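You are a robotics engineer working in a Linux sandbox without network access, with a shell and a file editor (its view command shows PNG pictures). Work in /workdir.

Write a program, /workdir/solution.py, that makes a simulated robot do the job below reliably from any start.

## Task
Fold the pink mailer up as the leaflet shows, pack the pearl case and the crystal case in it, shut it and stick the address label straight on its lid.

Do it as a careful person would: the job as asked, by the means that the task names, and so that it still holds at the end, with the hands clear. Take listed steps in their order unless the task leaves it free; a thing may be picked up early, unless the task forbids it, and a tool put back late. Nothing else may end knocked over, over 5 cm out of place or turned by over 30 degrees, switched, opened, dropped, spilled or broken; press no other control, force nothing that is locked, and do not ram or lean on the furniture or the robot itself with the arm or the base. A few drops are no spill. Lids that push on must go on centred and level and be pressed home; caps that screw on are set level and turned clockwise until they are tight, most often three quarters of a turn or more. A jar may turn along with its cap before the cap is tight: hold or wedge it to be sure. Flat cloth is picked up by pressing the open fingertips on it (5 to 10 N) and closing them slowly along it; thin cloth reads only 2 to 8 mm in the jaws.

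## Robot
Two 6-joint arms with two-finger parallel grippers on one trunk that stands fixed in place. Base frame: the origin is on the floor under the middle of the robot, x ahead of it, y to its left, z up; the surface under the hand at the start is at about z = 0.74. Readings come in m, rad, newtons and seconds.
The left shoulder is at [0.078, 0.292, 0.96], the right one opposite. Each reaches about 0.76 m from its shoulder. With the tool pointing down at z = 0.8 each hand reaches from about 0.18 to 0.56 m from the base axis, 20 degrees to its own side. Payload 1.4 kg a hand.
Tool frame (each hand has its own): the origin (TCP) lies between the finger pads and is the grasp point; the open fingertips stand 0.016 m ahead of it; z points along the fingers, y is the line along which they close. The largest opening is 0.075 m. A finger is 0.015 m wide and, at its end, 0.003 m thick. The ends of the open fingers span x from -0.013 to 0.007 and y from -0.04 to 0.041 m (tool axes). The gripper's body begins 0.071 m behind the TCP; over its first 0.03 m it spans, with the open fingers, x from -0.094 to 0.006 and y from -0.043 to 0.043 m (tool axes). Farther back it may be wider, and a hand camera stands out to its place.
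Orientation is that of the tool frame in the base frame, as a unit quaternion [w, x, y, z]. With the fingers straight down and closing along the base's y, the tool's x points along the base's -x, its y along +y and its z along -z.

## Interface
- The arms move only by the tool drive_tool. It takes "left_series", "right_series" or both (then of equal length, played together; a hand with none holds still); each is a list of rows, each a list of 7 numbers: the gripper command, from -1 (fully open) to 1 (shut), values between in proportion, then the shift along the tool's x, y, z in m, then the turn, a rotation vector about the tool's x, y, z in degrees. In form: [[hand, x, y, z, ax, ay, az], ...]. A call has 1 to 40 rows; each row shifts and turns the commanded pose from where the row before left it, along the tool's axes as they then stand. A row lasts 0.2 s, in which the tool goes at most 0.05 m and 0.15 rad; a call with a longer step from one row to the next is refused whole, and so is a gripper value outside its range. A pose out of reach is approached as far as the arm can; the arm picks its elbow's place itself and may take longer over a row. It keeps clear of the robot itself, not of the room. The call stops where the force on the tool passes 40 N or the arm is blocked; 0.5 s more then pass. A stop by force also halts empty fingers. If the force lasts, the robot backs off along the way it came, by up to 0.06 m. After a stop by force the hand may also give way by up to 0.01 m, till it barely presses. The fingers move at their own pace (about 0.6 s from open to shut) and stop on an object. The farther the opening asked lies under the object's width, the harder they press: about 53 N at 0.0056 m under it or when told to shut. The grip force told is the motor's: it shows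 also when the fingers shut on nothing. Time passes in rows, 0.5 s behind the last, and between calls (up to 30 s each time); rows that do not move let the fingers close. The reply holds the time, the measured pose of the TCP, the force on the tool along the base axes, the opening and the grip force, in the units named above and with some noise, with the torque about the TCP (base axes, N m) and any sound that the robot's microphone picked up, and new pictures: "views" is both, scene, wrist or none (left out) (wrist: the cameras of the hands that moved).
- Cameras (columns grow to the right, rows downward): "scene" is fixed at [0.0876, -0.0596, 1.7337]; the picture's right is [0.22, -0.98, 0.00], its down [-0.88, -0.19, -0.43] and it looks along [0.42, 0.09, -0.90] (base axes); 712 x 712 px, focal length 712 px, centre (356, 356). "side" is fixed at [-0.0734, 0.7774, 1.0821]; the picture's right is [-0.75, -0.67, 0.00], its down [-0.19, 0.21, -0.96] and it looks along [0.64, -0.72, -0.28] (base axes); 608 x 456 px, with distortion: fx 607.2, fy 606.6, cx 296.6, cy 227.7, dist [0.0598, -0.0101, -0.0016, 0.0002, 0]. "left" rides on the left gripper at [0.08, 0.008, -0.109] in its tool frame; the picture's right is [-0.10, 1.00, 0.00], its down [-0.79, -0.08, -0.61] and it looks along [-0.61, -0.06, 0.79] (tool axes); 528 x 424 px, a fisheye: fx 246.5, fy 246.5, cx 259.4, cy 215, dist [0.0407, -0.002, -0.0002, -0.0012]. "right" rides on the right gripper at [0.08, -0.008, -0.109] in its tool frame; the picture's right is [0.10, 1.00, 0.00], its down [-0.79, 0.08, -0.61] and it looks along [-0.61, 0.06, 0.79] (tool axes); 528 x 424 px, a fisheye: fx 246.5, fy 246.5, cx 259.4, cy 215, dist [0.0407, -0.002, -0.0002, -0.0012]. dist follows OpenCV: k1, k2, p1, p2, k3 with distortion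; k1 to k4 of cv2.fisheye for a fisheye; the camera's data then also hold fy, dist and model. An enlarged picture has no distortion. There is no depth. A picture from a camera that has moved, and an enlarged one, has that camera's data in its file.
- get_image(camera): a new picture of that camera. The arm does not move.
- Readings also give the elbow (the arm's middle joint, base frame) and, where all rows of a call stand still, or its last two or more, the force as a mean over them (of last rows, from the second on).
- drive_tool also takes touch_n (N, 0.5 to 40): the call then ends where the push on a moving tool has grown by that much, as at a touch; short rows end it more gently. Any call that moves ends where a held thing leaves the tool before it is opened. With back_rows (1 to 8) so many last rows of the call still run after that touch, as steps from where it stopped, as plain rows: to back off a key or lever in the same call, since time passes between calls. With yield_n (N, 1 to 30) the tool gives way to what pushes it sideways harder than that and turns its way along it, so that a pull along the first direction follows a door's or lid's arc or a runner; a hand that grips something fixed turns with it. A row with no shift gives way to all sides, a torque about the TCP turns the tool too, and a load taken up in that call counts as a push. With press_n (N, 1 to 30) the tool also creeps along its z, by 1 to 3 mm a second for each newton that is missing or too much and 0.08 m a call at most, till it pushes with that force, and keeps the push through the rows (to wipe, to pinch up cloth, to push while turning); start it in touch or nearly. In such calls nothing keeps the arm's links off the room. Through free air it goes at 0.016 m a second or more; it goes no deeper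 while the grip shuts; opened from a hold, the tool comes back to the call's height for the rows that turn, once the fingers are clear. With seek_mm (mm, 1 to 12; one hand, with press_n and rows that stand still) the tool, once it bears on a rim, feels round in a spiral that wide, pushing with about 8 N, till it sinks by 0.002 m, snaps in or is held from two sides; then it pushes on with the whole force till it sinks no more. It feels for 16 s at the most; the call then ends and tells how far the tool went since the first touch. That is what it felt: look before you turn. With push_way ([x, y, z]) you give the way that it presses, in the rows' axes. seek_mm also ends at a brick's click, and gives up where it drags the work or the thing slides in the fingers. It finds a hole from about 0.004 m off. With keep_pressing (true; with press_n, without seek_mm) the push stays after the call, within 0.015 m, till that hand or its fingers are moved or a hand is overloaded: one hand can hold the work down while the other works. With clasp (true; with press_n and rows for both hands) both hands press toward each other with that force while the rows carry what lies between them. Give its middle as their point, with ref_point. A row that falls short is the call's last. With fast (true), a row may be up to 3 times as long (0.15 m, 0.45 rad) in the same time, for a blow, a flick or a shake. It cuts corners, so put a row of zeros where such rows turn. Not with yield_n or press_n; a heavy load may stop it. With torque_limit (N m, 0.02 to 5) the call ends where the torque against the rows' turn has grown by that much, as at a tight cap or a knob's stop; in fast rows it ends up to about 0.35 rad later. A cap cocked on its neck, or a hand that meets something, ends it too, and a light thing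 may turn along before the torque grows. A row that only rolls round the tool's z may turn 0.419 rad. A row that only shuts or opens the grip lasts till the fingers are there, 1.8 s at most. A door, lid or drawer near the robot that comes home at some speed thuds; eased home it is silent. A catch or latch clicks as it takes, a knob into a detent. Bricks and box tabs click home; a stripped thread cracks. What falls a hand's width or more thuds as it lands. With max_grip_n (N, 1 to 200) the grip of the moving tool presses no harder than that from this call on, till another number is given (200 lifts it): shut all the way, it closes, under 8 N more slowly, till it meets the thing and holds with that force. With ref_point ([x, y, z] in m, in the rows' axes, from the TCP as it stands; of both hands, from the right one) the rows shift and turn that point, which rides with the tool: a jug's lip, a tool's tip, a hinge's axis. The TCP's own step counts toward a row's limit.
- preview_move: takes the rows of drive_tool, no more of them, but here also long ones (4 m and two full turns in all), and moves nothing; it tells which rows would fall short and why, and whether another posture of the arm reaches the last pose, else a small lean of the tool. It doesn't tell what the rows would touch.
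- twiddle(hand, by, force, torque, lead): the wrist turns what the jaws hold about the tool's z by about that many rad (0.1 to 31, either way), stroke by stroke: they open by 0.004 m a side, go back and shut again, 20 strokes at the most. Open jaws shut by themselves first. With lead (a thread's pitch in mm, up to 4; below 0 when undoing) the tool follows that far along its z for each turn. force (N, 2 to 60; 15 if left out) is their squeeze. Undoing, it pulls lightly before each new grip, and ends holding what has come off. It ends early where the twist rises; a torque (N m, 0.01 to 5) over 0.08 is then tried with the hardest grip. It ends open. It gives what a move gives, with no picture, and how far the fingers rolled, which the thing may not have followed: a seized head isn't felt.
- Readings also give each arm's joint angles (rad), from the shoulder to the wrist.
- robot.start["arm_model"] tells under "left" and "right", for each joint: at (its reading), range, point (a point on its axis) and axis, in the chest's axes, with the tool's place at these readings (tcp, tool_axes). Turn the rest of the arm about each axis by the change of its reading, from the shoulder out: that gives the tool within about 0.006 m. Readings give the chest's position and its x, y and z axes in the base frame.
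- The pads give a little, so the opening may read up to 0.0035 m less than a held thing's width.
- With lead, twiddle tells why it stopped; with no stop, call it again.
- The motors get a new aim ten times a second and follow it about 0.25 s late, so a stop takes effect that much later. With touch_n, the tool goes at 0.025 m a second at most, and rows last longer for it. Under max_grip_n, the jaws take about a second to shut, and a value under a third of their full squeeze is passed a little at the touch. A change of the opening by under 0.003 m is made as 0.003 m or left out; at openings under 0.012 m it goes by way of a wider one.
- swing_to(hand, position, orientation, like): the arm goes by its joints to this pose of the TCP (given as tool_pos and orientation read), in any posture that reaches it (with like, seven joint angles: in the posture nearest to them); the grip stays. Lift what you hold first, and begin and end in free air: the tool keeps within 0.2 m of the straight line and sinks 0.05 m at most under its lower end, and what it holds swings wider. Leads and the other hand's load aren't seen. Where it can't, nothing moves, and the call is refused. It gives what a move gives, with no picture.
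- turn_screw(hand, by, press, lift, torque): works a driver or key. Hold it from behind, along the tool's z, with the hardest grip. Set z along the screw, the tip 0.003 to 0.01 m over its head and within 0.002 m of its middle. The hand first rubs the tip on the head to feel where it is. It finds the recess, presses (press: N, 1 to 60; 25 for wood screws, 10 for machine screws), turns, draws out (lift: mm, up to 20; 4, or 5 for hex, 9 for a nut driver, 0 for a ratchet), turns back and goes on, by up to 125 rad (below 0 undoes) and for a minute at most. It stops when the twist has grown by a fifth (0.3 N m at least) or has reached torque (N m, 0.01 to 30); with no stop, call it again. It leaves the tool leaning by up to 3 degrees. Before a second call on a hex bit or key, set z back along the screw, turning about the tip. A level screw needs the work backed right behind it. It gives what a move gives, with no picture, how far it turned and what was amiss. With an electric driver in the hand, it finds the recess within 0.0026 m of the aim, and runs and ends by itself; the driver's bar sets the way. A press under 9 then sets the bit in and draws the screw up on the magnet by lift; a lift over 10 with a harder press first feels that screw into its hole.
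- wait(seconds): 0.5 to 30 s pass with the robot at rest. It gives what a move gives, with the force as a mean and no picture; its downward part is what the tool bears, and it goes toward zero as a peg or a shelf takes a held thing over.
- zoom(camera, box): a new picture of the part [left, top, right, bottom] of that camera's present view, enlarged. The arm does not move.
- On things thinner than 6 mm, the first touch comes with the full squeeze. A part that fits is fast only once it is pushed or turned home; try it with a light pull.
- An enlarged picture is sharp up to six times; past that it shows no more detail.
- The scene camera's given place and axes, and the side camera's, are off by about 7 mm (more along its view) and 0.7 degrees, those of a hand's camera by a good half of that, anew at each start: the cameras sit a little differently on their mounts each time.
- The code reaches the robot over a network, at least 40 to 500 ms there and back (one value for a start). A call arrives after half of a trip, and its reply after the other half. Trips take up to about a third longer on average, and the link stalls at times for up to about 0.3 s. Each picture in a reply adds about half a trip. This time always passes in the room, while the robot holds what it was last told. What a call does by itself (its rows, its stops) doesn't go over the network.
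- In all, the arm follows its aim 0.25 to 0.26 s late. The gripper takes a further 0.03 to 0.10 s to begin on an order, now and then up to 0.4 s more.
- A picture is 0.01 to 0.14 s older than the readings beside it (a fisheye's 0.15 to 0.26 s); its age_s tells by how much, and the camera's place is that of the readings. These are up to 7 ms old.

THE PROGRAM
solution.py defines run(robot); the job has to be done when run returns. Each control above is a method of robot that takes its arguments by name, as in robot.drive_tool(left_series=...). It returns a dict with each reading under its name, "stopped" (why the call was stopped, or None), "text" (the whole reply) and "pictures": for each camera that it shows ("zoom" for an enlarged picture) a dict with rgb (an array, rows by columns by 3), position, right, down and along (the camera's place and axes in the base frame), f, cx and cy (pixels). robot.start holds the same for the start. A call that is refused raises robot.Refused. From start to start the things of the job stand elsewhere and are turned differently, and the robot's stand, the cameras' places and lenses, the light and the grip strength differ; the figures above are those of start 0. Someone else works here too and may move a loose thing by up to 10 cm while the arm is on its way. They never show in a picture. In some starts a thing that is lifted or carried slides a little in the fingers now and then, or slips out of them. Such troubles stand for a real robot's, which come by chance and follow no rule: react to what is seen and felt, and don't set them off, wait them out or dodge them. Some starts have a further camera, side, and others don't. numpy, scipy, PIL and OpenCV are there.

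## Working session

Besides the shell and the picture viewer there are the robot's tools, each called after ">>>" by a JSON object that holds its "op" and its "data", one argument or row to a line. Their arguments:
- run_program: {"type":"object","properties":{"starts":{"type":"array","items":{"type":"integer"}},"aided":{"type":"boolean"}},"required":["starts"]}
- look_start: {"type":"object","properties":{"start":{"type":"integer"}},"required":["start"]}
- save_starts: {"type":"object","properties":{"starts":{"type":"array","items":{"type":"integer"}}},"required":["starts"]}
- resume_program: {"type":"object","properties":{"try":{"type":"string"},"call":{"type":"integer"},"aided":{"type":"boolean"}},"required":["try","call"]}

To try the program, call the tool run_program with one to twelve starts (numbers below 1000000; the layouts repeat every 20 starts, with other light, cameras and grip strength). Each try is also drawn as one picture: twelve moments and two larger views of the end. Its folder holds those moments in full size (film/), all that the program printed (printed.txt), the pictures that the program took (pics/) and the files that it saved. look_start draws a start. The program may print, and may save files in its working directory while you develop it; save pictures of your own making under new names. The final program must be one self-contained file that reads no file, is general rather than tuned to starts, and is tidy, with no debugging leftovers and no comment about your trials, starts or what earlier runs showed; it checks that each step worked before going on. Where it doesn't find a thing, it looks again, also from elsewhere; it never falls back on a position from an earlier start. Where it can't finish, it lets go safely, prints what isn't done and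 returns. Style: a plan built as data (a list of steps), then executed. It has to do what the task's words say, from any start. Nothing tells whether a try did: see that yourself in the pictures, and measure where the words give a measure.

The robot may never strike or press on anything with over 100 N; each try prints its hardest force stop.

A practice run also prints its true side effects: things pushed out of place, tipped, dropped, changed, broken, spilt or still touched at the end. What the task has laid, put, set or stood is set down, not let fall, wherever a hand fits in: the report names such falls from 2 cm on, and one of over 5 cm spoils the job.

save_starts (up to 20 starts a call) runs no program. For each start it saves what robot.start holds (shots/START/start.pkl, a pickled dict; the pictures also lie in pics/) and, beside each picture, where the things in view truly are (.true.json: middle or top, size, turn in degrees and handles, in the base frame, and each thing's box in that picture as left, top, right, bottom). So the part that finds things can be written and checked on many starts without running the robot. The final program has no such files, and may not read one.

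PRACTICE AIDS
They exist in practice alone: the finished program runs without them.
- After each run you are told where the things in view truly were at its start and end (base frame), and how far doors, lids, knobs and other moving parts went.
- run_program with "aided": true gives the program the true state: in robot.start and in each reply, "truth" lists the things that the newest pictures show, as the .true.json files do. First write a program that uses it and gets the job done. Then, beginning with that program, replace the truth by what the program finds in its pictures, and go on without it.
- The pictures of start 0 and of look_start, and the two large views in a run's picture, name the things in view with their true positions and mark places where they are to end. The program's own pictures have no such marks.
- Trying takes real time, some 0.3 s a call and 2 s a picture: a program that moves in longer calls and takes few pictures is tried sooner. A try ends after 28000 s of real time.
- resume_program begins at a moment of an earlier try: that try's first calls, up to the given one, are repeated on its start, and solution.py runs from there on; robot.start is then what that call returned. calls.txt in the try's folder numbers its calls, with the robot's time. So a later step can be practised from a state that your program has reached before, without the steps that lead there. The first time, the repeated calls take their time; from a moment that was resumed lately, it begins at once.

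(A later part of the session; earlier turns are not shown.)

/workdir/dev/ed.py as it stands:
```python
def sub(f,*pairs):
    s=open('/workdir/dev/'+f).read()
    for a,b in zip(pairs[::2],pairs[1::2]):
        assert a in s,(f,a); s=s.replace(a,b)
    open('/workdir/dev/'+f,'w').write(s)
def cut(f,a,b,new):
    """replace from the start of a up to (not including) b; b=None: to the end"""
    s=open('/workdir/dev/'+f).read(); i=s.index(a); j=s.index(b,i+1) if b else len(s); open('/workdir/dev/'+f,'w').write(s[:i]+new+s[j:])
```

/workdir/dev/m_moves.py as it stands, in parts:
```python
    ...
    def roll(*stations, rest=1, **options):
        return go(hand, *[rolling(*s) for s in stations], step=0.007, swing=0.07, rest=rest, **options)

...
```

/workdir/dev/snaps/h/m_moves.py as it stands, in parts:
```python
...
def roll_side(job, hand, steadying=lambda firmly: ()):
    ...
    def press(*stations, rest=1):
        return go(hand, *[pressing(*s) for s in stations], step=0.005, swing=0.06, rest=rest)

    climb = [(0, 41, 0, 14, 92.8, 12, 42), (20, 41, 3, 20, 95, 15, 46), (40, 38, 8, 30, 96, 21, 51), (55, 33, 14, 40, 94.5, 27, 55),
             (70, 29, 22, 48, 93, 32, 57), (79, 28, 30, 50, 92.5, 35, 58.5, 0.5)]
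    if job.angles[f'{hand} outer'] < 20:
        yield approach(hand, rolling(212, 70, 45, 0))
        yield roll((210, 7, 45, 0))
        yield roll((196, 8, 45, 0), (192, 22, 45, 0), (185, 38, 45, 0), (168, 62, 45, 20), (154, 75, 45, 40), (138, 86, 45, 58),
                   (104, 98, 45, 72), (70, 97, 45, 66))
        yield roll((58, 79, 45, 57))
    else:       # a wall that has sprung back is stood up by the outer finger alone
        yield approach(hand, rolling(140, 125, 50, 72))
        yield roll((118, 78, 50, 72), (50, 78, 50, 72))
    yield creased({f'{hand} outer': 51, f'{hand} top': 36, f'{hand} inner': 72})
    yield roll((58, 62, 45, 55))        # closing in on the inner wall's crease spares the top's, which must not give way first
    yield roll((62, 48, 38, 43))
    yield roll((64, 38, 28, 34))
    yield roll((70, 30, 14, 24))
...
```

View /workdir/runs/121_start79/film.png

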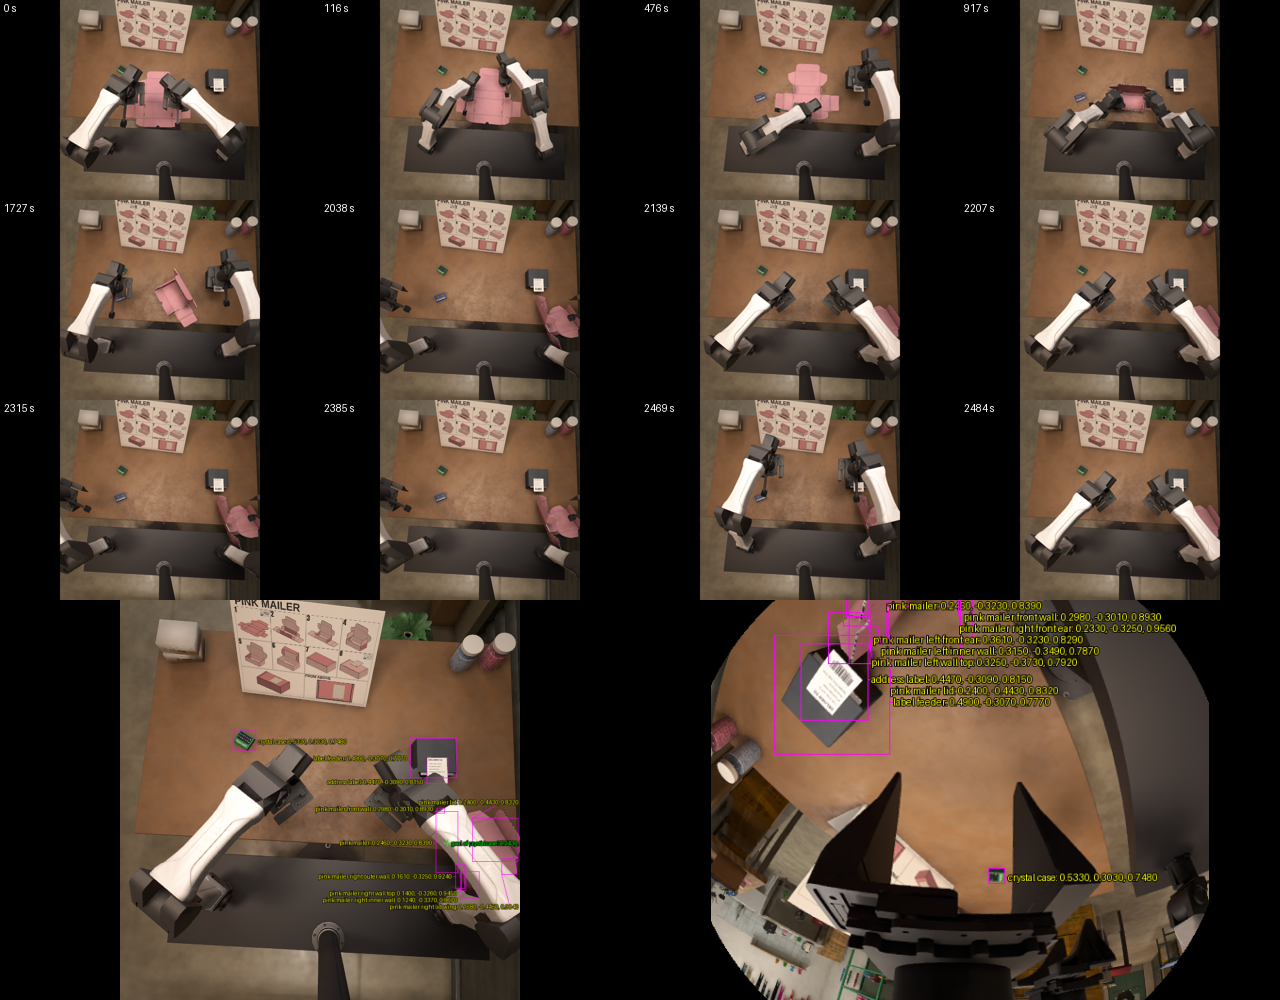

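```bash
cd /workdir/dev; ls; wc -l [a-s]_*.py; cat bld; grep -n "def roll_side" -A95 m_moves.py
```

```text
a_core.py
aims.pkl
ap
attic
b_rig.py
beam.pkl
bld
c_flat.py
clr.py
d_cal.py
dry
dryall
e_card.py
ed.py
exp1.py
f_see.py
fl.py
g_room.py
lg
lk.py
lk2.py
lk3.py
lk4.py
looks.py
m_moves.py
mem.py
mont
n_cases.py
off.py
p_job.py
seg
sm
snap
snaps
t1.py
t10.py
t11.py
t12.py
t13.py
t14.py
t15.py
t16.py
t17.py
t18.py
t19.py
t2.py
t20.py
t21.py
t22.py
t23.py
t24.py
t25.py
t26.py
t27.py
t28.py
t29.py
t3.py
t30.py
t31.py
t32.py
t4.py
t5.py
t6.py
t7.py
t8.py
t9.py
t_bm.py
t_fd.py
t_tr.py
t_v.py
vl.py
x_cal2.py
x_exp.py
x_f1.py
x_flip.py
x_lk2.py
x_lk3.py
x_lk4.py
x_lock.py
x_p3.py
x_peel.py
x_peel2.py
x_peel3.py
x_prev.py
x_split.py
x_t1.py
x_truth.py
y_dev.py
   260 a_core.py
   189 b_rig.py
   123 c_flat.py
   129 d_cal.py
    66 e_card.py
   402 f_see.py
    76 g_room.py
   433 m_moves.py
   123 n_cases.py
   667 p_job.py
  2468 total
#!/usr/bin/env python3
"""bld [-r RUN STEP] [-s STOP] extra.py ... : build dev solution from parts ([a-x]_*.py) + extras; prints the resume call"""
import sys,glob,os,pickle,base64,zlib,py_compile,re
os.chdir('/workdir/dev'); a=sys.argv[1:]; res='None'; stop=99
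while a and a[0] in('-r','-s'):
    if a[0]=='-r':
        run=glob.glob('/workdir/runs/'+a[1]+'*')[0]; raw=open(f'{run}/ck_{int(a[2]):02d}.pkl','rb').read(); res=repr(base64.b64encode(zlib.compress(raw)).decode())
        print('resume: try',os.path.basename(run),'call',pickle.loads(raw)[2]); a=a[3:]
    else: stop=int(a[1]); a=a[2:]
parts=[f for f in sorted(glob.glob('[a-s]_*.py'))]
src=''.join(open(f).read() for f in parts+['y_dev.py']+a)+f'\nSTOP={stop}\nRESUME={res}\n'
compile(src,'solution.py','exec'); open('/workdir/solution.py','w').write(src); print('built',len(src))
231:def roll_side(job, hand, steadying=lambda firmly: ()):
232-    """Raise a side wall, roll its inner wall over the ears and press the tabs home; `steadying` gives the other hand's moves."""
233-    side, slid = SIDE[hand], 0
234-
235-    def rolling(x, z, tilt, gap):
236-        return aim((side * x + slid, 12, z), turn(Y, side * tilt) @ pointing(0, 40, 180), gap, -side * X)
237-
238-    def pressing(spin, lean, tilt, gap, x, y, z, force=0):
239-        return aim((side * x + slid, y, z), turn(Y, side * tilt) @ pointing(side * spin, lean, 180), gap, side * X + Y, -force * UP)
240-
241-    def roll(*stations, rest=1, **options):
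242-        return go(hand, *[rolling(*s) for s in stations], step=0.007, swing=0.07, rest=rest, **options)
243-
244-    def press(*stations, rest=1):
245-        return go(hand, *[pressing(*s) for s in stations], step=0.005, swing=0.06, rest=rest)
246-
247-    climb = [(0, 41, 0, 14, 92.8, 12, 42), (20, 41, 3, 20, 95, 15, 46), (40, 38, 8, 30, 96, 21, 51), (55, 33, 14, 40, 94.5, 27, 55),
248-             (70, 29, 22, 48, 93, 32, 57), (79, 28, 30, 50, 92.5, 35, 58.5, 0.5)]
249-    if job.angles[f'{hand} outer'] < 20:
250-        yield approach(hand, rolling(212, 70, 45, 0))
251-        yield roll((210, 7, 45, 0))
252-        yield roll((196, 7, 45, 0), (176, 8, 45, 0), (170, 14, 45, 0), (168, 28, 45, 0), (163, 44, 45, 0), (156, 60, 45, 16),
253-                   (148, 74, 45, 38), (136, 86, 45, 58), (104, 98, 45, 72), (70, 97, 45, 66))
254-        yield roll((58, 79, 45, 57))
255-    else:       # a wall that has sprung back is stood up by the outer finger alone
256-        yield approach(hand, rolling(140, 125, 50, 72))
257-        yield roll((118, 78, 50, 72), (50, 78, 50, 72))
258-    yield creased({f'{hand} outer': 51, f'{hand} top': 36, f'{hand} inner': 72})
259-    yield roll((58, 62, 45, 55))        # closing in on the inner wall's crease spares the top's, which must not give way first
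260-    yield roll((62, 48, 38, 43))
261-    yield roll((64, 38, 28, 34))
262-    yield roll((70, 30, 14, 24))
263-    for farther in (0, 2, -1.5):
264-        yield roll((78, 24, 4, 18), (81, 14, 0, 16))
265-        yield roll((86, 14, 0, 6), rest=4, max_grip_n=20)
266-        yield hold()
267-        slid += if_small(1000 * job.fingertip(hand)[0] - side * (88 - farther) - slid, 11)
268-        yield roll((82, 16, 0, 14))
269-        yield press(*climb[:3])
270-        yield press(*climb[3:])
271-        # the far fingertip bears on the wall's top, the near one swings the tabs out over their slots
272-        yield press((84, 28, 30, 50, 87.5, 37, 59.5, 1), (84, 28, 30, 50, 87.5, 37, 59.5, 4))
273-        yield press((80, 27, 14, 54, 88.5, 39, 59, 4), (78, 27, 3, 58, 89, 39, 59, 4), rest=2)
274-        yield press((80, 27, -4, 58, 89, 39, 59, 4), (84, 27, -7, 58, 89, 39, 59, 4), rest=2)
275-        for force in (10, 15, 18):
276-            yield press((84, 27, -7, 58, 89, 39, 58, force), rest=2)
277-            if not latched(job):
278-                yield from steadying(False)
279-            if latched(job):
280-                yield press((84, 27, -7, 58, 89, 39, 59, 2), (77, 27, -4, 58, 88, 39, 58))
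281-                return (yield leave(hand, pressing(74, 27, 0, 58, 85, 36, 100), step=0.005))
282-        yield press((84, 27, -7, 58, 89, 39, 59, 4), (80, 27, 14, 54, 88.5, 39, 59, 4))
283-        yield from steadying(True)
284-        yield press((79, 28, 30, 50, 99, 35, 58.5), *climb[-2::-1])
285-        yield bearing(hand)
286-    yield leave(hand, rolling(70, 50, 10, 44), rolling(70, 105, 10, 44), step=0.01)
287-    yield expect(latched(job), f'the {hand} wall has not clicked home')
288-
289-
290-def latched(job):
291-    """Whether two tabs have been heard to click home in this step."""
292-    return job.rig.clicks >= 2
293-
294-
295-def lock_left(job):
296-    """Stand the back wall up and keep it there till the left side wall has caught its ear."""
297-    def steadying(firmly):      # held firmly, the back wall leans in, which keeps the tabs from going home
298-        yield go('right', ear_grip(91 if firmly else 85, lean, 0, 6 if firmly else 2, out=27), rest=2)
299-
300-    if job.kept == 'right':
301-        lean = np.degrees(np.arccos(-job.busy['right'].axes[2, 2]))
302-    else:
303-        first = np.clip(job.angles['back'], 25, 83)
304-        lean = 83 - first
305-        yield from steady_front(job)
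306-        yield from turn_back(first, 91)
307-        yield go('right', ear_grip(91, lean, 0, 6))
308-        yield keep('right')
309-        yield from release_front('left')
310-    yield go('right', ear_grip(91, lean, 0, 6, out=14), ear_grip(91, lean, 0, 6, out=27), rest=1)
311-    yield look(back=91, right_back_ear=63)
312-    if not latched(job):
313-        yield from roll_side(job, 'left', steadying)
314-    yield go('right', *[ear_grip(91, lean, 0, 3, out=a) for a in (18, 9, 0, -8)], rest=1)
315-    last = ear_grip(91, lean, 16, out=-8, rows=3)
316-    yield leave('right', last, Aim(last.tip - 0.02 * last.axes[:, 2] + 0.065 * UP))
317-
318-
319-def lock_right(job):
320-    def pin(height, force=0, rows=1):
321-        return aim((-74.7, 0, 58.1 + height), turn(Y, -62) @ pointing(-90), 40, force=-force * UP, rows=rows)
322-
323-    def ears(x, height):
324-        return aim((x, 0, height), pointing(90, 38, -90), 44)
325-
326-    yield approach('left', pin(35))
```

```bash
cd /workdir/dev; python3 - <<'E'
import sys
sys.path.insert(0,'/workdir/dev')
from ed import *
sub('m_moves.py',"""        yield roll((196, 7, 45, 0), (176, 8, 45, 0), (170, 14, 45, 0), (168, 28, 45, 0), (163, 44, 45, 0), (156, 60, 45, 16),
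                   (148, 74, 45, 38), (136, 86, 45, 58), (104, 98, 45, 72), (70, 97, 45, 66))
""","""        yield roll((196, 8, 45, 0), (192, 22, 45, 0), (185, 38, 45, 0), (168, 62, 45, 20), (154, 75, 45, 40), (138, 86, 45, 58),
                   (104, 98, 45, 72), (70, 97, 45, 66))
""")
E
diff snaps/h/m_moves.py m_moves.py; wc -c [a-s]_*.py; cat a_core.py b_rig.py
```

```text
102c102
<     press, squeezed = 18, 0.03
---
>     press, squeezed, most = 18, 0.03, most - int(np.clip(job.angles[name], 0, 13))
 12277 a_core.py
  9730 b_rig.py
  6388 c_flat.py
  6540 d_cal.py
  3202 e_card.py
 20665 f_see.py
  4119 g_room.py
 20297 m_moves.py
  6205 n_cases.py
 35723 p_job.py
125146 total
"""Fold the pink mailer, pack the two cases in it, shut it and label it."""
import re
from collections import namedtuple
from functools import cached_property
from itertools import chain, permutations, product

import cv2
import numpy as np
from scipy.ndimage import distance_transform_edt, map_coordinates
from scipy.optimize import least_squares
from scipy.spatial import ConvexHull, cKDTree
from scipy.spatial.transform import Rotation

HANDS = ('left', 'right')
OTHER = {'left': 'right', 'right': 'left'}
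SIGN = {'left': 1, 'right': -1}             # each hand's side along the base's y
SIDE = {'left': -1, 'right': 1}             # and along the mailer's x
TABLE = 0.74
X, Y, UP = np.eye(3)
DOWN = np.diag([-1.0, 1.0, -1.0])
TIP = np.array([0.001, 0.0, 0.016])         # middle of the fingers' ends, tool frame
OPENING = 0.075
GIVE = (0.025, 0.021, 0.059, 0.122)         # sag of shoulder, elbow and wrist joints, rad per m of the hand's overhang
SLUMP, PITCH = np.array([0.001, 0.0, -0.0022]), -0.014      # how far the shoulders lie and lean from where they are read
NEUTRAL = np.array([0.35, 0.3, 0.82])       # where the left arm's joint offsets leave its hand's place as read
SERVO = 1 / np.array([300, 300, 300, 16, 16, 10])                   # how far a joint's reading gives, rad per N m
FLEX = np.array([0.0017, 0.0017, 0.004, 0.0085, 0.0137, 0.0137])    # and how far it gives unread


class Trouble(Exception):
    """A step that could not be done."""


# ---------------------------------------------------------------- small geometry

def rot(vector):
    return cv2.Rodrigues(np.asarray(vector, float))[0]


def rotvec(matrix):
    return Rotation.from_matrix(matrix).as_rotvec()


def turn(axis, degrees):
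    return rot(np.radians(degrees) * np.asarray(axis, float))


def unit(vector):
    vector = np.asarray(vector, float)
    return vector / (np.linalg.norm(vector, axis=-1, keepdims=True) + 1e-12)


def heading(degrees):
    return np.array([np.cos(np.radians(degrees)), np.sin(np.radians(degrees)), 0.0])


def wrap(degrees, period=360.0):
    return (degrees + period / 2) % period - period / 2


def stance(body, tilt=0.0, lean=0.0):
    """Fingers down with the gripper's body toward `body`, then its back end tilted toward `lean`."""
    return turn(heading(lean + 90), tilt) @ turn(UP, body) @ DOWN


def placed(pose):
    """Origin and axes of things that lie on the table at (x, y, turn in degrees)."""
    pose = np.asarray(pose, float)
    c, s = np.cos(np.radians(pose[..., 2])), np.sin(np.radians(pose[..., 2]))
    axes = np.stack([c, -s, 0 * c, s, c, 0 * c, 0 * c, 0 * c, 0 * c + 1], -1).reshape(c.shape + (3, 3))
    return pose * [1, 1, 0] + TABLE * UP, axes


def in_room(pose, points):
    """Points of a thing's own frame in the base frame, for one pose of it or for many."""
    origin, axes = placed(pose)
    return origin[..., None, :] + np.asarray(points, float) @ np.swapaxes(axes, -1, -2)


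def orthonormal(matrix):
    u, _, v = np.linalg.svd(matrix)
    return u @ v


# ---------------------------------------------------------------- arms

class Arm:
    """Closed-form kinematics of one arm, with the joint offsets found by calibration.

    A posture is (azimuth, upper arm's slope, forearm's slope, wrist's slope, side tilt, roll).
    """

    def __init__(self, model, chest):
        used = [0, 1, 3, 4, 5, 6]
        points = np.array(model['point'])[used] + chest
        axes = unit(np.array(model['axis'])[used])
        tool = orthonormal(np.array(model['tool_axes']).T)
        tcp = np.array(model['tcp']) + chest
        self.foot = np.r_[points[0, :2], points[1, 2]]
        wrist = points[5] + axes[5] * ((points[4] - points[5]) @ axes[5])
        self.lengths = np.linalg.norm(np.diff([self.foot, *points[1:4], wrist], axis=0), axis=1)
        self.hand = tool.T @ (tcp + tool @ TIP - wrist)
        self.home = self.posture(tcp + tool @ TIP, tool)
        across = heading(np.degrees(self.home[0]) + 90)
        pitch = -np.sign(axes[1:4] @ across)
        slopes = np.diag([np.sign(axes[0, 2]), 0, 0, 0, 0, np.sign(axes[5] @ tool[:, 2])])
        slopes[1:4, 1:4] = np.tril(np.ones((3, 3))) * pitch
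        tilted = turn(axes[4], 1.0) @ tool
        slopes[4, 4] = np.sign(self.posture(wrist + tilted @ self.hand, tilted)[4] - self.home[4])
        self.to_joints = np.linalg.inv(slopes)
        self.at = np.array(model['at'])[used]
        self.range = np.array(model['range'])[used]
        self.tune(np.zeros(6), np.zeros(2))
        self.shift = np.zeros(3)            # what is left of the error at the place where the hand now works
        self.stated = self.mount = None     # the hand camera's place and axes in the tool frame: as given, as found

    def tune(self, offsets, lean):
        """Take the joints' readings to be off by so much, and the shoulder to lean so far about x and y."""
        neutral = self.posture(NEUTRAL * [1, np.sign(self.foot[1]), 1], DOWN)
        tips, axes = self.pose(neutral + np.outer([0, 1], offsets))
        read, true = tips - axes @ TIP
        self.offsets, self.lean, self.shoulder = offsets, rot([lean[0], lean[1] + PITCH, 0]), self.foot + SLUMP + read - true

    def chain(self, posture):
        """Shoulder, elbow, wrist joint, wrist centre, fingertip, and the tool's axes."""
        g = np.asarray(posture, float)
        c, s = np.cos(g)[..., None], np.sin(g)[..., None]
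        out = np.concatenate([c[..., 0, :], s[..., 0, :], 0 * c[..., 0, :]], -1)
        across = np.cross(UP, out)
        points = [self.foot + self.lengths[0] * out]
        for i in (1, 2, 3):
            along = c[..., i, :] * out + s[..., i, :] * UP
            points.append(points[-1] + self.lengths[i] * along)
        z = c[..., 4, :] * along + s[..., 4, :] * across
        x0 = s[..., 3, :] * out - c[..., 3, :] * UP
        x = c[..., 5, :] * x0 + s[..., 5, :] * np.cross(z, x0)
        axes = np.stack([x, np.cross(z, x), z], -1)
        return points + [points[-1] + axes @ self.hand], axes

    def pose(self, posture):
        points, axes = self.chain(posture)
        return points[-1], axes

    def posture(self, tip, axes):
        """The posture for a fingertip pose; NaN where the arm is too short."""
        wrist = tip - axes @ self.hand - self.foot
        out = unit(wrist * [1, 1, 0])
        z = axes[..., 2]
        slope = np.arctan2(z[..., 2], (z * out).sum(-1))
        tilt = np.arcsin(np.clip((z * np.cross(UP, out)).sum(-1), -1, 1))
        x0 = np.sin(slope)[..., None] * out - np.cos(slope)[..., None] * UP
        roll = np.arctan2((axes[..., 0] * np.cross(z, x0)).sum(-1), (axes[..., 0] * x0).sum(-1))
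        r0, upper, fore, link = self.lengths
        r = (wrist * out).sum(-1) - r0 - link * np.cos(slope)
        h = wrist[..., 2] - link * np.sin(slope)
        d = np.hypot(r, h)
        with np.errstate(invalid='ignore'):
            first = np.arctan2(h, r) + np.arccos((upper ** 2 + d ** 2 - fore ** 2) / (2 * upper * d))
            second = np.arctan2(h, r) - np.arccos((fore ** 2 + d ** 2 - upper ** 2) / (2 * fore * d))
        return np.stack([np.arctan2(out[..., 1], out[..., 0]), first, second, slope, tilt, roll], -1)

    def margin(self, posture):
        """How far (rad) the joints are from their ends and the elbow from straight; negative if out of reach."""
        joints = self.at + (posture - self.home) @ self.to_joints.T
        room = np.minimum(joints - self.range[:, 0], self.range[:, 1] - joints)
        bend = posture[..., 1] - posture[..., 2] - 0.25
        return np.nan_to_num(np.minimum(room.min(-1), bend), nan=-1.0)

    def error(self, posture):
        """How far the true posture is from the one read: the offsets, and the sag under the hand's weight."""
        points, axes = self.chain(posture)
        centre = points[-1] + axes @ [-0.01, 0, -0.11]
        out = unit((points[0] - self.foot) * [1, 1, 0])
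        pitch = np.cumsum([-give * ((centre - points[i]) * out).sum(-1) for i, give in enumerate(GIVE[:3])], 0)
        side = GIVE[3] * np.cross(centre - points[3], -UP) * np.cross(unit(points[3] - points[2]), np.cross(UP, out))
        return self.offsets + np.stack([0 * pitch[0], *pitch, side.sum(-1), 0 * pitch[0]], -1)

    def pose_at(self, posture):
        """The true fingertip pose when this posture is read."""
        tip, axes = self.pose(posture + self.error(posture))
        return self.shoulder + self.shift + (tip - self.foot) @ self.lean.T, self.lean @ axes

    def read_at(self, tip, axes):
        """The posture that is read at this true fingertip pose."""
        posture = self.posture(self.foot + (tip - self.shift - self.shoulder) @ self.lean, self.lean.T @ axes)
        return posture - self.error(posture - self.error(posture))

    def give(self, posture, push, softness):
        """How far the posture gives when the fingertip pushes with this force and torque."""
        (tip, axes), (tips, turned) = self.pose(posture), self.pose(posture + 1e-5 * np.eye(6))
        slopes = np.c_[tips - tip, rotvec(turned @ axes.T)] / 1e-5
        to_posture = np.linalg.inv(self.to_joints)
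        return to_posture @ (softness * (to_posture.T @ slopes @ push))

    def arc(self, begin, end, step=0.09):
        """Fingertip poses on the way between two poses when all joints turn evenly."""
        begin, end = self.read_at(*begin), self.read_at(*end)
        count = int(np.nan_to_num(np.abs(end - begin).max()) / step) + 1
        return self.pose_at(begin + np.linspace(0, 1, count + 1)[1:, None] * (end - begin))


# ---------------------------------------------------------------- cameras

CELL = 0.005
GRID = np.stack(np.broadcast_arrays(np.arange(-0.1, 0.95, CELL)[:, None], np.arange(-0.75, 0.75, CELL), TABLE), -1)


class View:
    """A picture with its camera's pose and lens."""

    def __init__(self, picture):
        self.rgb = picture['rgb']
        self.size = np.array(self.rgb.shape[1::-1])
        self.position = np.array(picture['position'], float)
        self.axes = orthonormal(np.array([picture['right'], picture['down'], picture['along']], float).T)
        self.focal = np.array([picture['f'], picture.get('fy', picture['f'])], float)
        self.centre = np.array([picture['cx'], picture['cy']], float)
        self.model = picture.get('model')
        self.dist = picture.get('dist')
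        self.doubt = 0.002 if self.model == 'fisheye' else 0.0005     # how far the camera may be from its place, m

    @cached_property
    def colours(self):
        return Colours(self.rgb)

    def scale(self, points):
        """Pixels per m at these points."""
        return self.focal[0] / np.linalg.norm(points.mean(0) - self.position)

    def lens(self, local):
        """Pixels of points that are given in the camera's frame."""
        if self.model == 'fisheye':
            radius = np.hypot(local[..., 0], local[..., 1])
            angle = np.arctan2(radius, local[..., 2])
            bent = angle * (1 + sum(k * angle ** (2 * i + 2) for i, k in enumerate(self.dist)))
            flat = local[..., :2] * (bent / np.maximum(radius, 1e-9))[..., None]
        else:
            flat = local[..., :2] / np.maximum(local[..., 2:], 1e-3)
            if self.model:
                k1, k2, p1, p2, k3 = self.dist
                a, b = flat[..., 0], flat[..., 1]
                r2 = np.minimum(a * a + b * b, 1.5)
                gain = 1 + k1 * r2 + k2 * r2 ** 2 + k3 * r2 ** 3
                flat = np.stack([a * gain + 2 * p1 * a * b + p2 * (r2 + 2 * a * a),
                                 b * gain + p1 * (r2 + 2 * b * b) + 2 * p2 * a * b], -1)
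        return flat * self.focal + self.centre

    def project(self, points):
        return self.lens((np.asarray(points) - self.position) @ self.axes)

    def sample(self, image, pixels):
        flat = np.clip(pixels - 0.5, -9, 9999).astype(np.float32)
        return cv2.remap(image, flat[..., 0], flat[..., 1], cv2.INTER_LINEAR, borderValue=0)

    def inside(self, pixels, border=4):
        return ((pixels > border) & (pixels < self.size - border)).all(-1)

    def from_above(self, image, height=0.0):
        """An image of this view laid on the map's grid, this high over the table."""
        return self.sample(image, self.project(GRID + height * UP))


# ---------------------------------------------------------------- moving the arms

Aim = namedtuple('Aim', 'tip axes gap push rows', defaults=(None, None, None, None, 1))
FREE = np.zeros(6)


def push(force, lever=(0, 0, 0)):
    """Force and torque at the fingertips' middle for a force that acts this far from it."""
    return np.r_[force, np.cross(lever, force)]


def completed(aim, before):
    """The aim with all that it leaves open taken from the aim before it."""
    return Aim(*(old if new is None else new for old, new in zip(before, aim)))


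class Rig:
    """Moves the fingertips through true poses, keeps track of the commands and takes the pictures."""

    def __init__(self, robot):
        self.robot = robot
        self.reading, self.clicks = {}, 0
        self.note(robot.start)
        chest = np.array([0.0, 0.0, robot.start['chest position'][2]])
        self.arms = {h: Arm(robot.start['arm_model'][h], chest) for h in HANDS}
        self.lenses = {name: View(picture) for name, picture in robot.start['pictures'].items()}
        self.fixed = {}     # a fixed camera's true place, and the turn that its given axes are off by
        self.aim, self.command, self.trim, self.adrift = {}, {}, {}, set()
        self.barred = {h: [] for h in HANDS}    # aims that the arms could not get to
        for h, arm in self.arms.items():
            view, (tip, axes) = self.lenses[h], self.read(h)
            arm.stated = arm.mount = (axes.T @ (view.position - tip), axes.T @ view.axes)
            self.restart(h, self.gap(h))

    def note(self, reply):
        self.reading.update({k: v for k, v in reply.items() if k != 'pictures'})
        self.clicks += sum(line.count('click') for line in reply.get('text', '').splitlines() if line.startswith('heard'))
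        return reply

    def call(self, control, **arguments):
        try:
            return self.note(getattr(self.robot, control)(**arguments))
        except self.robot.Refused as refusal:
            for hand in HANDS:
                self.restart(hand, self.aim[hand].gap)
            raise Trouble(f'{control} was refused: {refusal}') from None

    def restart(self, hand, gap):
        """Take the hand's present pose as its aim, as the robot does after a stop."""
        self.command[hand], self.trim[hand] = self.read(hand), np.zeros(6)
        self.aim[hand] = Aim(*self.where(hand), gap, FREE)
        self.adrift.add(hand)

    def read(self, hand):
        w, x, y, z = self.reading[hand + '_orientation']
        axes = Rotation.from_quat([x, y, z, w]).as_matrix()
        return np.array(self.reading[hand + '_tool_pos']) + axes @ TIP, axes

    def posture(self, hand):
        return self.arms[hand].posture(*self.read(hand))

    def where(self, hand):
        return self.arms[hand].pose_at(self.posture(hand))

    def gap(self, hand):
        return self.reading[hand + '_finger_gap']

    def force(self, hand):
        return np.array(self.reading[hand + '_ft_force'])

    def sweep(self, frames, step, swing):
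        """One aim a row for each hand that the frames name."""
        now = {h: self.aim[h] for h in HANDS if any(h in frame for frame in frames)}
        tracks = {h: [] for h in now}
        for frame in frames:
            goals = {h: completed(frame.get(h, Aim()), now[h]) for h in now}
            legs = {h: (goal.tip - now[h].tip, rotvec(goal.axes @ now[h].axes.T), goal.push - now[h].push)
                    for h, goal in goals.items()}
            needs = [np.linalg.norm(part) / most - 1e-6 for leg in legs.values() for part, most in zip(leg, (step, swing, 6))]
            count = int(np.ceil(max(needs + [goal.rows for goal in goals.values()])))
            for h, (shift, spin, rise) in legs.items():
                tracks[h] += [Aim(now[h].tip + shift * t, rot(spin * t) @ now[h].axes, goals[h].gap, now[h].push + rise * t)
                              for t in np.arange(1, count + 1) / count]
            now = goals
        return tracks

    def play(self, ways, step=0.03, swing=0.11, rest=0, carrying=False, **options):
        """Lead each hand through its list of aims, all in step. Returns why they stopped early, if they did."""
        frames = [{h: way[i] for h, way in ways.items() if i < len(way)} for i in range(max(map(len, ways.values())))]
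        tracks = self.sweep(frames + [{}] * rest, step, swing)
        for h, track in tracks.items():
            postures = self.arms[h].read_at(np.array([t.tip for t in track]), np.array([t.axes for t in track]))
            margins = self.arms[h].margin(postures)
            if margins.min() < min(0.004, self.arms[h].margin(self.posture(h)) - 0.01):
                self.bar(h, track[margins.argmin()])
        while any(tracks.values()):
            before = dict(self.aim)
            series = {h + '_series': self.rows(h, track[:40]) for h, track in tracks.items()}
            reply = self.call('drive_tool', **series, **options)
            stop, short = reply['stopped'], dict(re.findall(r'(left|right) hand out of reach.*?rows? (\d+)', reply['text']))
            for h in HANDS if stop else short:
                self.restart(h, self.aim[h].gap)
            for h in short.keys() & tracks.keys():
                self.bar(h, tracks[h][int(short[h]) - 1])
            if not stop:
                tracks = {h: track[40:] for h, track in tracks.items()}
                continue
            row = re.search(r'stopped in row (\d+)', reply['text'])
            if carrying or not row or 'held thing left' not in reply['text']:
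                return stop
            ahead = {h: [before[h]] + tracks.get(h, [before[h]] * max(map(len, tracks.values()))) for h in HANDS}
            tracks = self.sweep([dict(zip(HANDS, pair)) for pair in zip(*ahead.values())][int(row[1]) - 1:], 0.04, 0.12)
        return None

    def bar(self, hand, aim):
        self.barred[hand].append(aim)
        raise Trouble(f'a pose lies out of the {hand} arm\'s reach')

    def settle(self, hand):
        """Make up for what the joints' friction leaves of the last move."""
        for _ in range(3):
            if np.linalg.norm(self.where(hand)[0] - self.aim[hand].tip) > 0.0006:
                lag = self.arms[hand].read_at(*self.aim[hand][:2]) - self.posture(hand)
                self.trim[hand] = np.clip(self.trim[hand] + lag, -0.04, 0.04)
                self.play({hand: [Aim()]}, rest=2)

    def correct(self, hand, error):
        """Take it that the hand is this far from where it was thought to be."""
        self.arms[hand].shift = self.arms[hand].shift + error
        self.aim[hand] = self.aim[hand]._replace(tip=self.aim[hand].tip + error)

    def travel(self, ways, **options):
        """Swing hands through free air along their lists of aims."""
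        self.trim.update({h: np.zeros(6) for h in ways})
        stop = self.play(ways, step=0.04, swing=0.12, **options)
        if stop:
            raise Trouble(f'a hand was held up on its way: {stop}')
        for h in self.adrift & set(ways):
            self.anchor(h)

    def direct(self, hand, goal):
        """The aims that lead to a goal with all joints turning evenly."""
        return [Aim(*pose, goal.gap, FREE) for pose in zip(*self.arms[hand].arc(self.aim[hand][:2], goal[:2]))]

    def anchor(self, hand):
        """Give the hand its present command anew as an absolute pose, since a stop leaves it unknown."""
        tip, axes = self.command[hand]
        x, y, z, w = Rotation.from_matrix(axes).as_quat().tolist()
        self.call('swing_to', hand=hand, position=(tip - axes @ TIP).tolist(), orientation=[w, x, y, z],
                  like=list(self.reading[hand + '_joint angles']))
        self.adrift.discard(hand)

    def rows(self, hand, track):
        arm, rows = self.arms[hand], []
        for aim in track:
            posture = arm.read_at(aim.tip, aim.axes)
            tip, axes = arm.pose(posture + self.trim[hand] + arm.give(posture, aim.push, SERVO + FLEX))
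            old_tip, old_axes = self.command[hand]
            shift = old_axes.T @ (tip - axes @ TIP - old_tip + old_axes @ TIP)
            grip = np.clip(1 - 2 * aim.gap / OPENING, -1, 1)
            rows.append([float(v) for v in (grip, *shift, *np.degrees(rotvec(old_axes.T @ axes)))])
            self.command[hand], self.aim[hand] = (tip, axes), aim
        return rows

    def camera(self, name):
        """A camera's true place, its true axes and the axes that the robot gives for it."""
        if name in HANDS:
            arm, (tip, axes) = self.arms[name], self.where(name)
            return tip + axes @ arm.mount[0], axes @ arm.mount[1], self.read(name)[1] @ arm.stated[1]
        lens = self.lenses[name]
        position, error = self.fixed.get(name, (lens.position, np.eye(3)))
        return position, error @ lens.axes, lens.axes

    def see(self, name, points=None, border=10):
        """A new view of a camera, put where the camera truly is; with points, enlarged round them. None if they are out of it."""
        if points is None:
            picture = self.call('get_image', camera=name)['pictures'][name]
        else:
            lens, (position, axes, _) = self.lenses[name], self.camera(name)
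            pixels = lens.lens((np.reshape(points, (-1, 3)) - position) @ axes)
            low, high = np.maximum(pixels.min(0) - border, 0), np.minimum(pixels.max(0) + border, lens.size)
            if (high - low).min() < border:
                return None
            picture = self.call('zoom', camera=name, box=[int(v) for v in (*low, *high)])['pictures']['zoom']
        view, (position, axes, given) = View(picture), self.camera(name)
        view.position, view.axes = position, axes @ given.T @ view.axes
        return view
```

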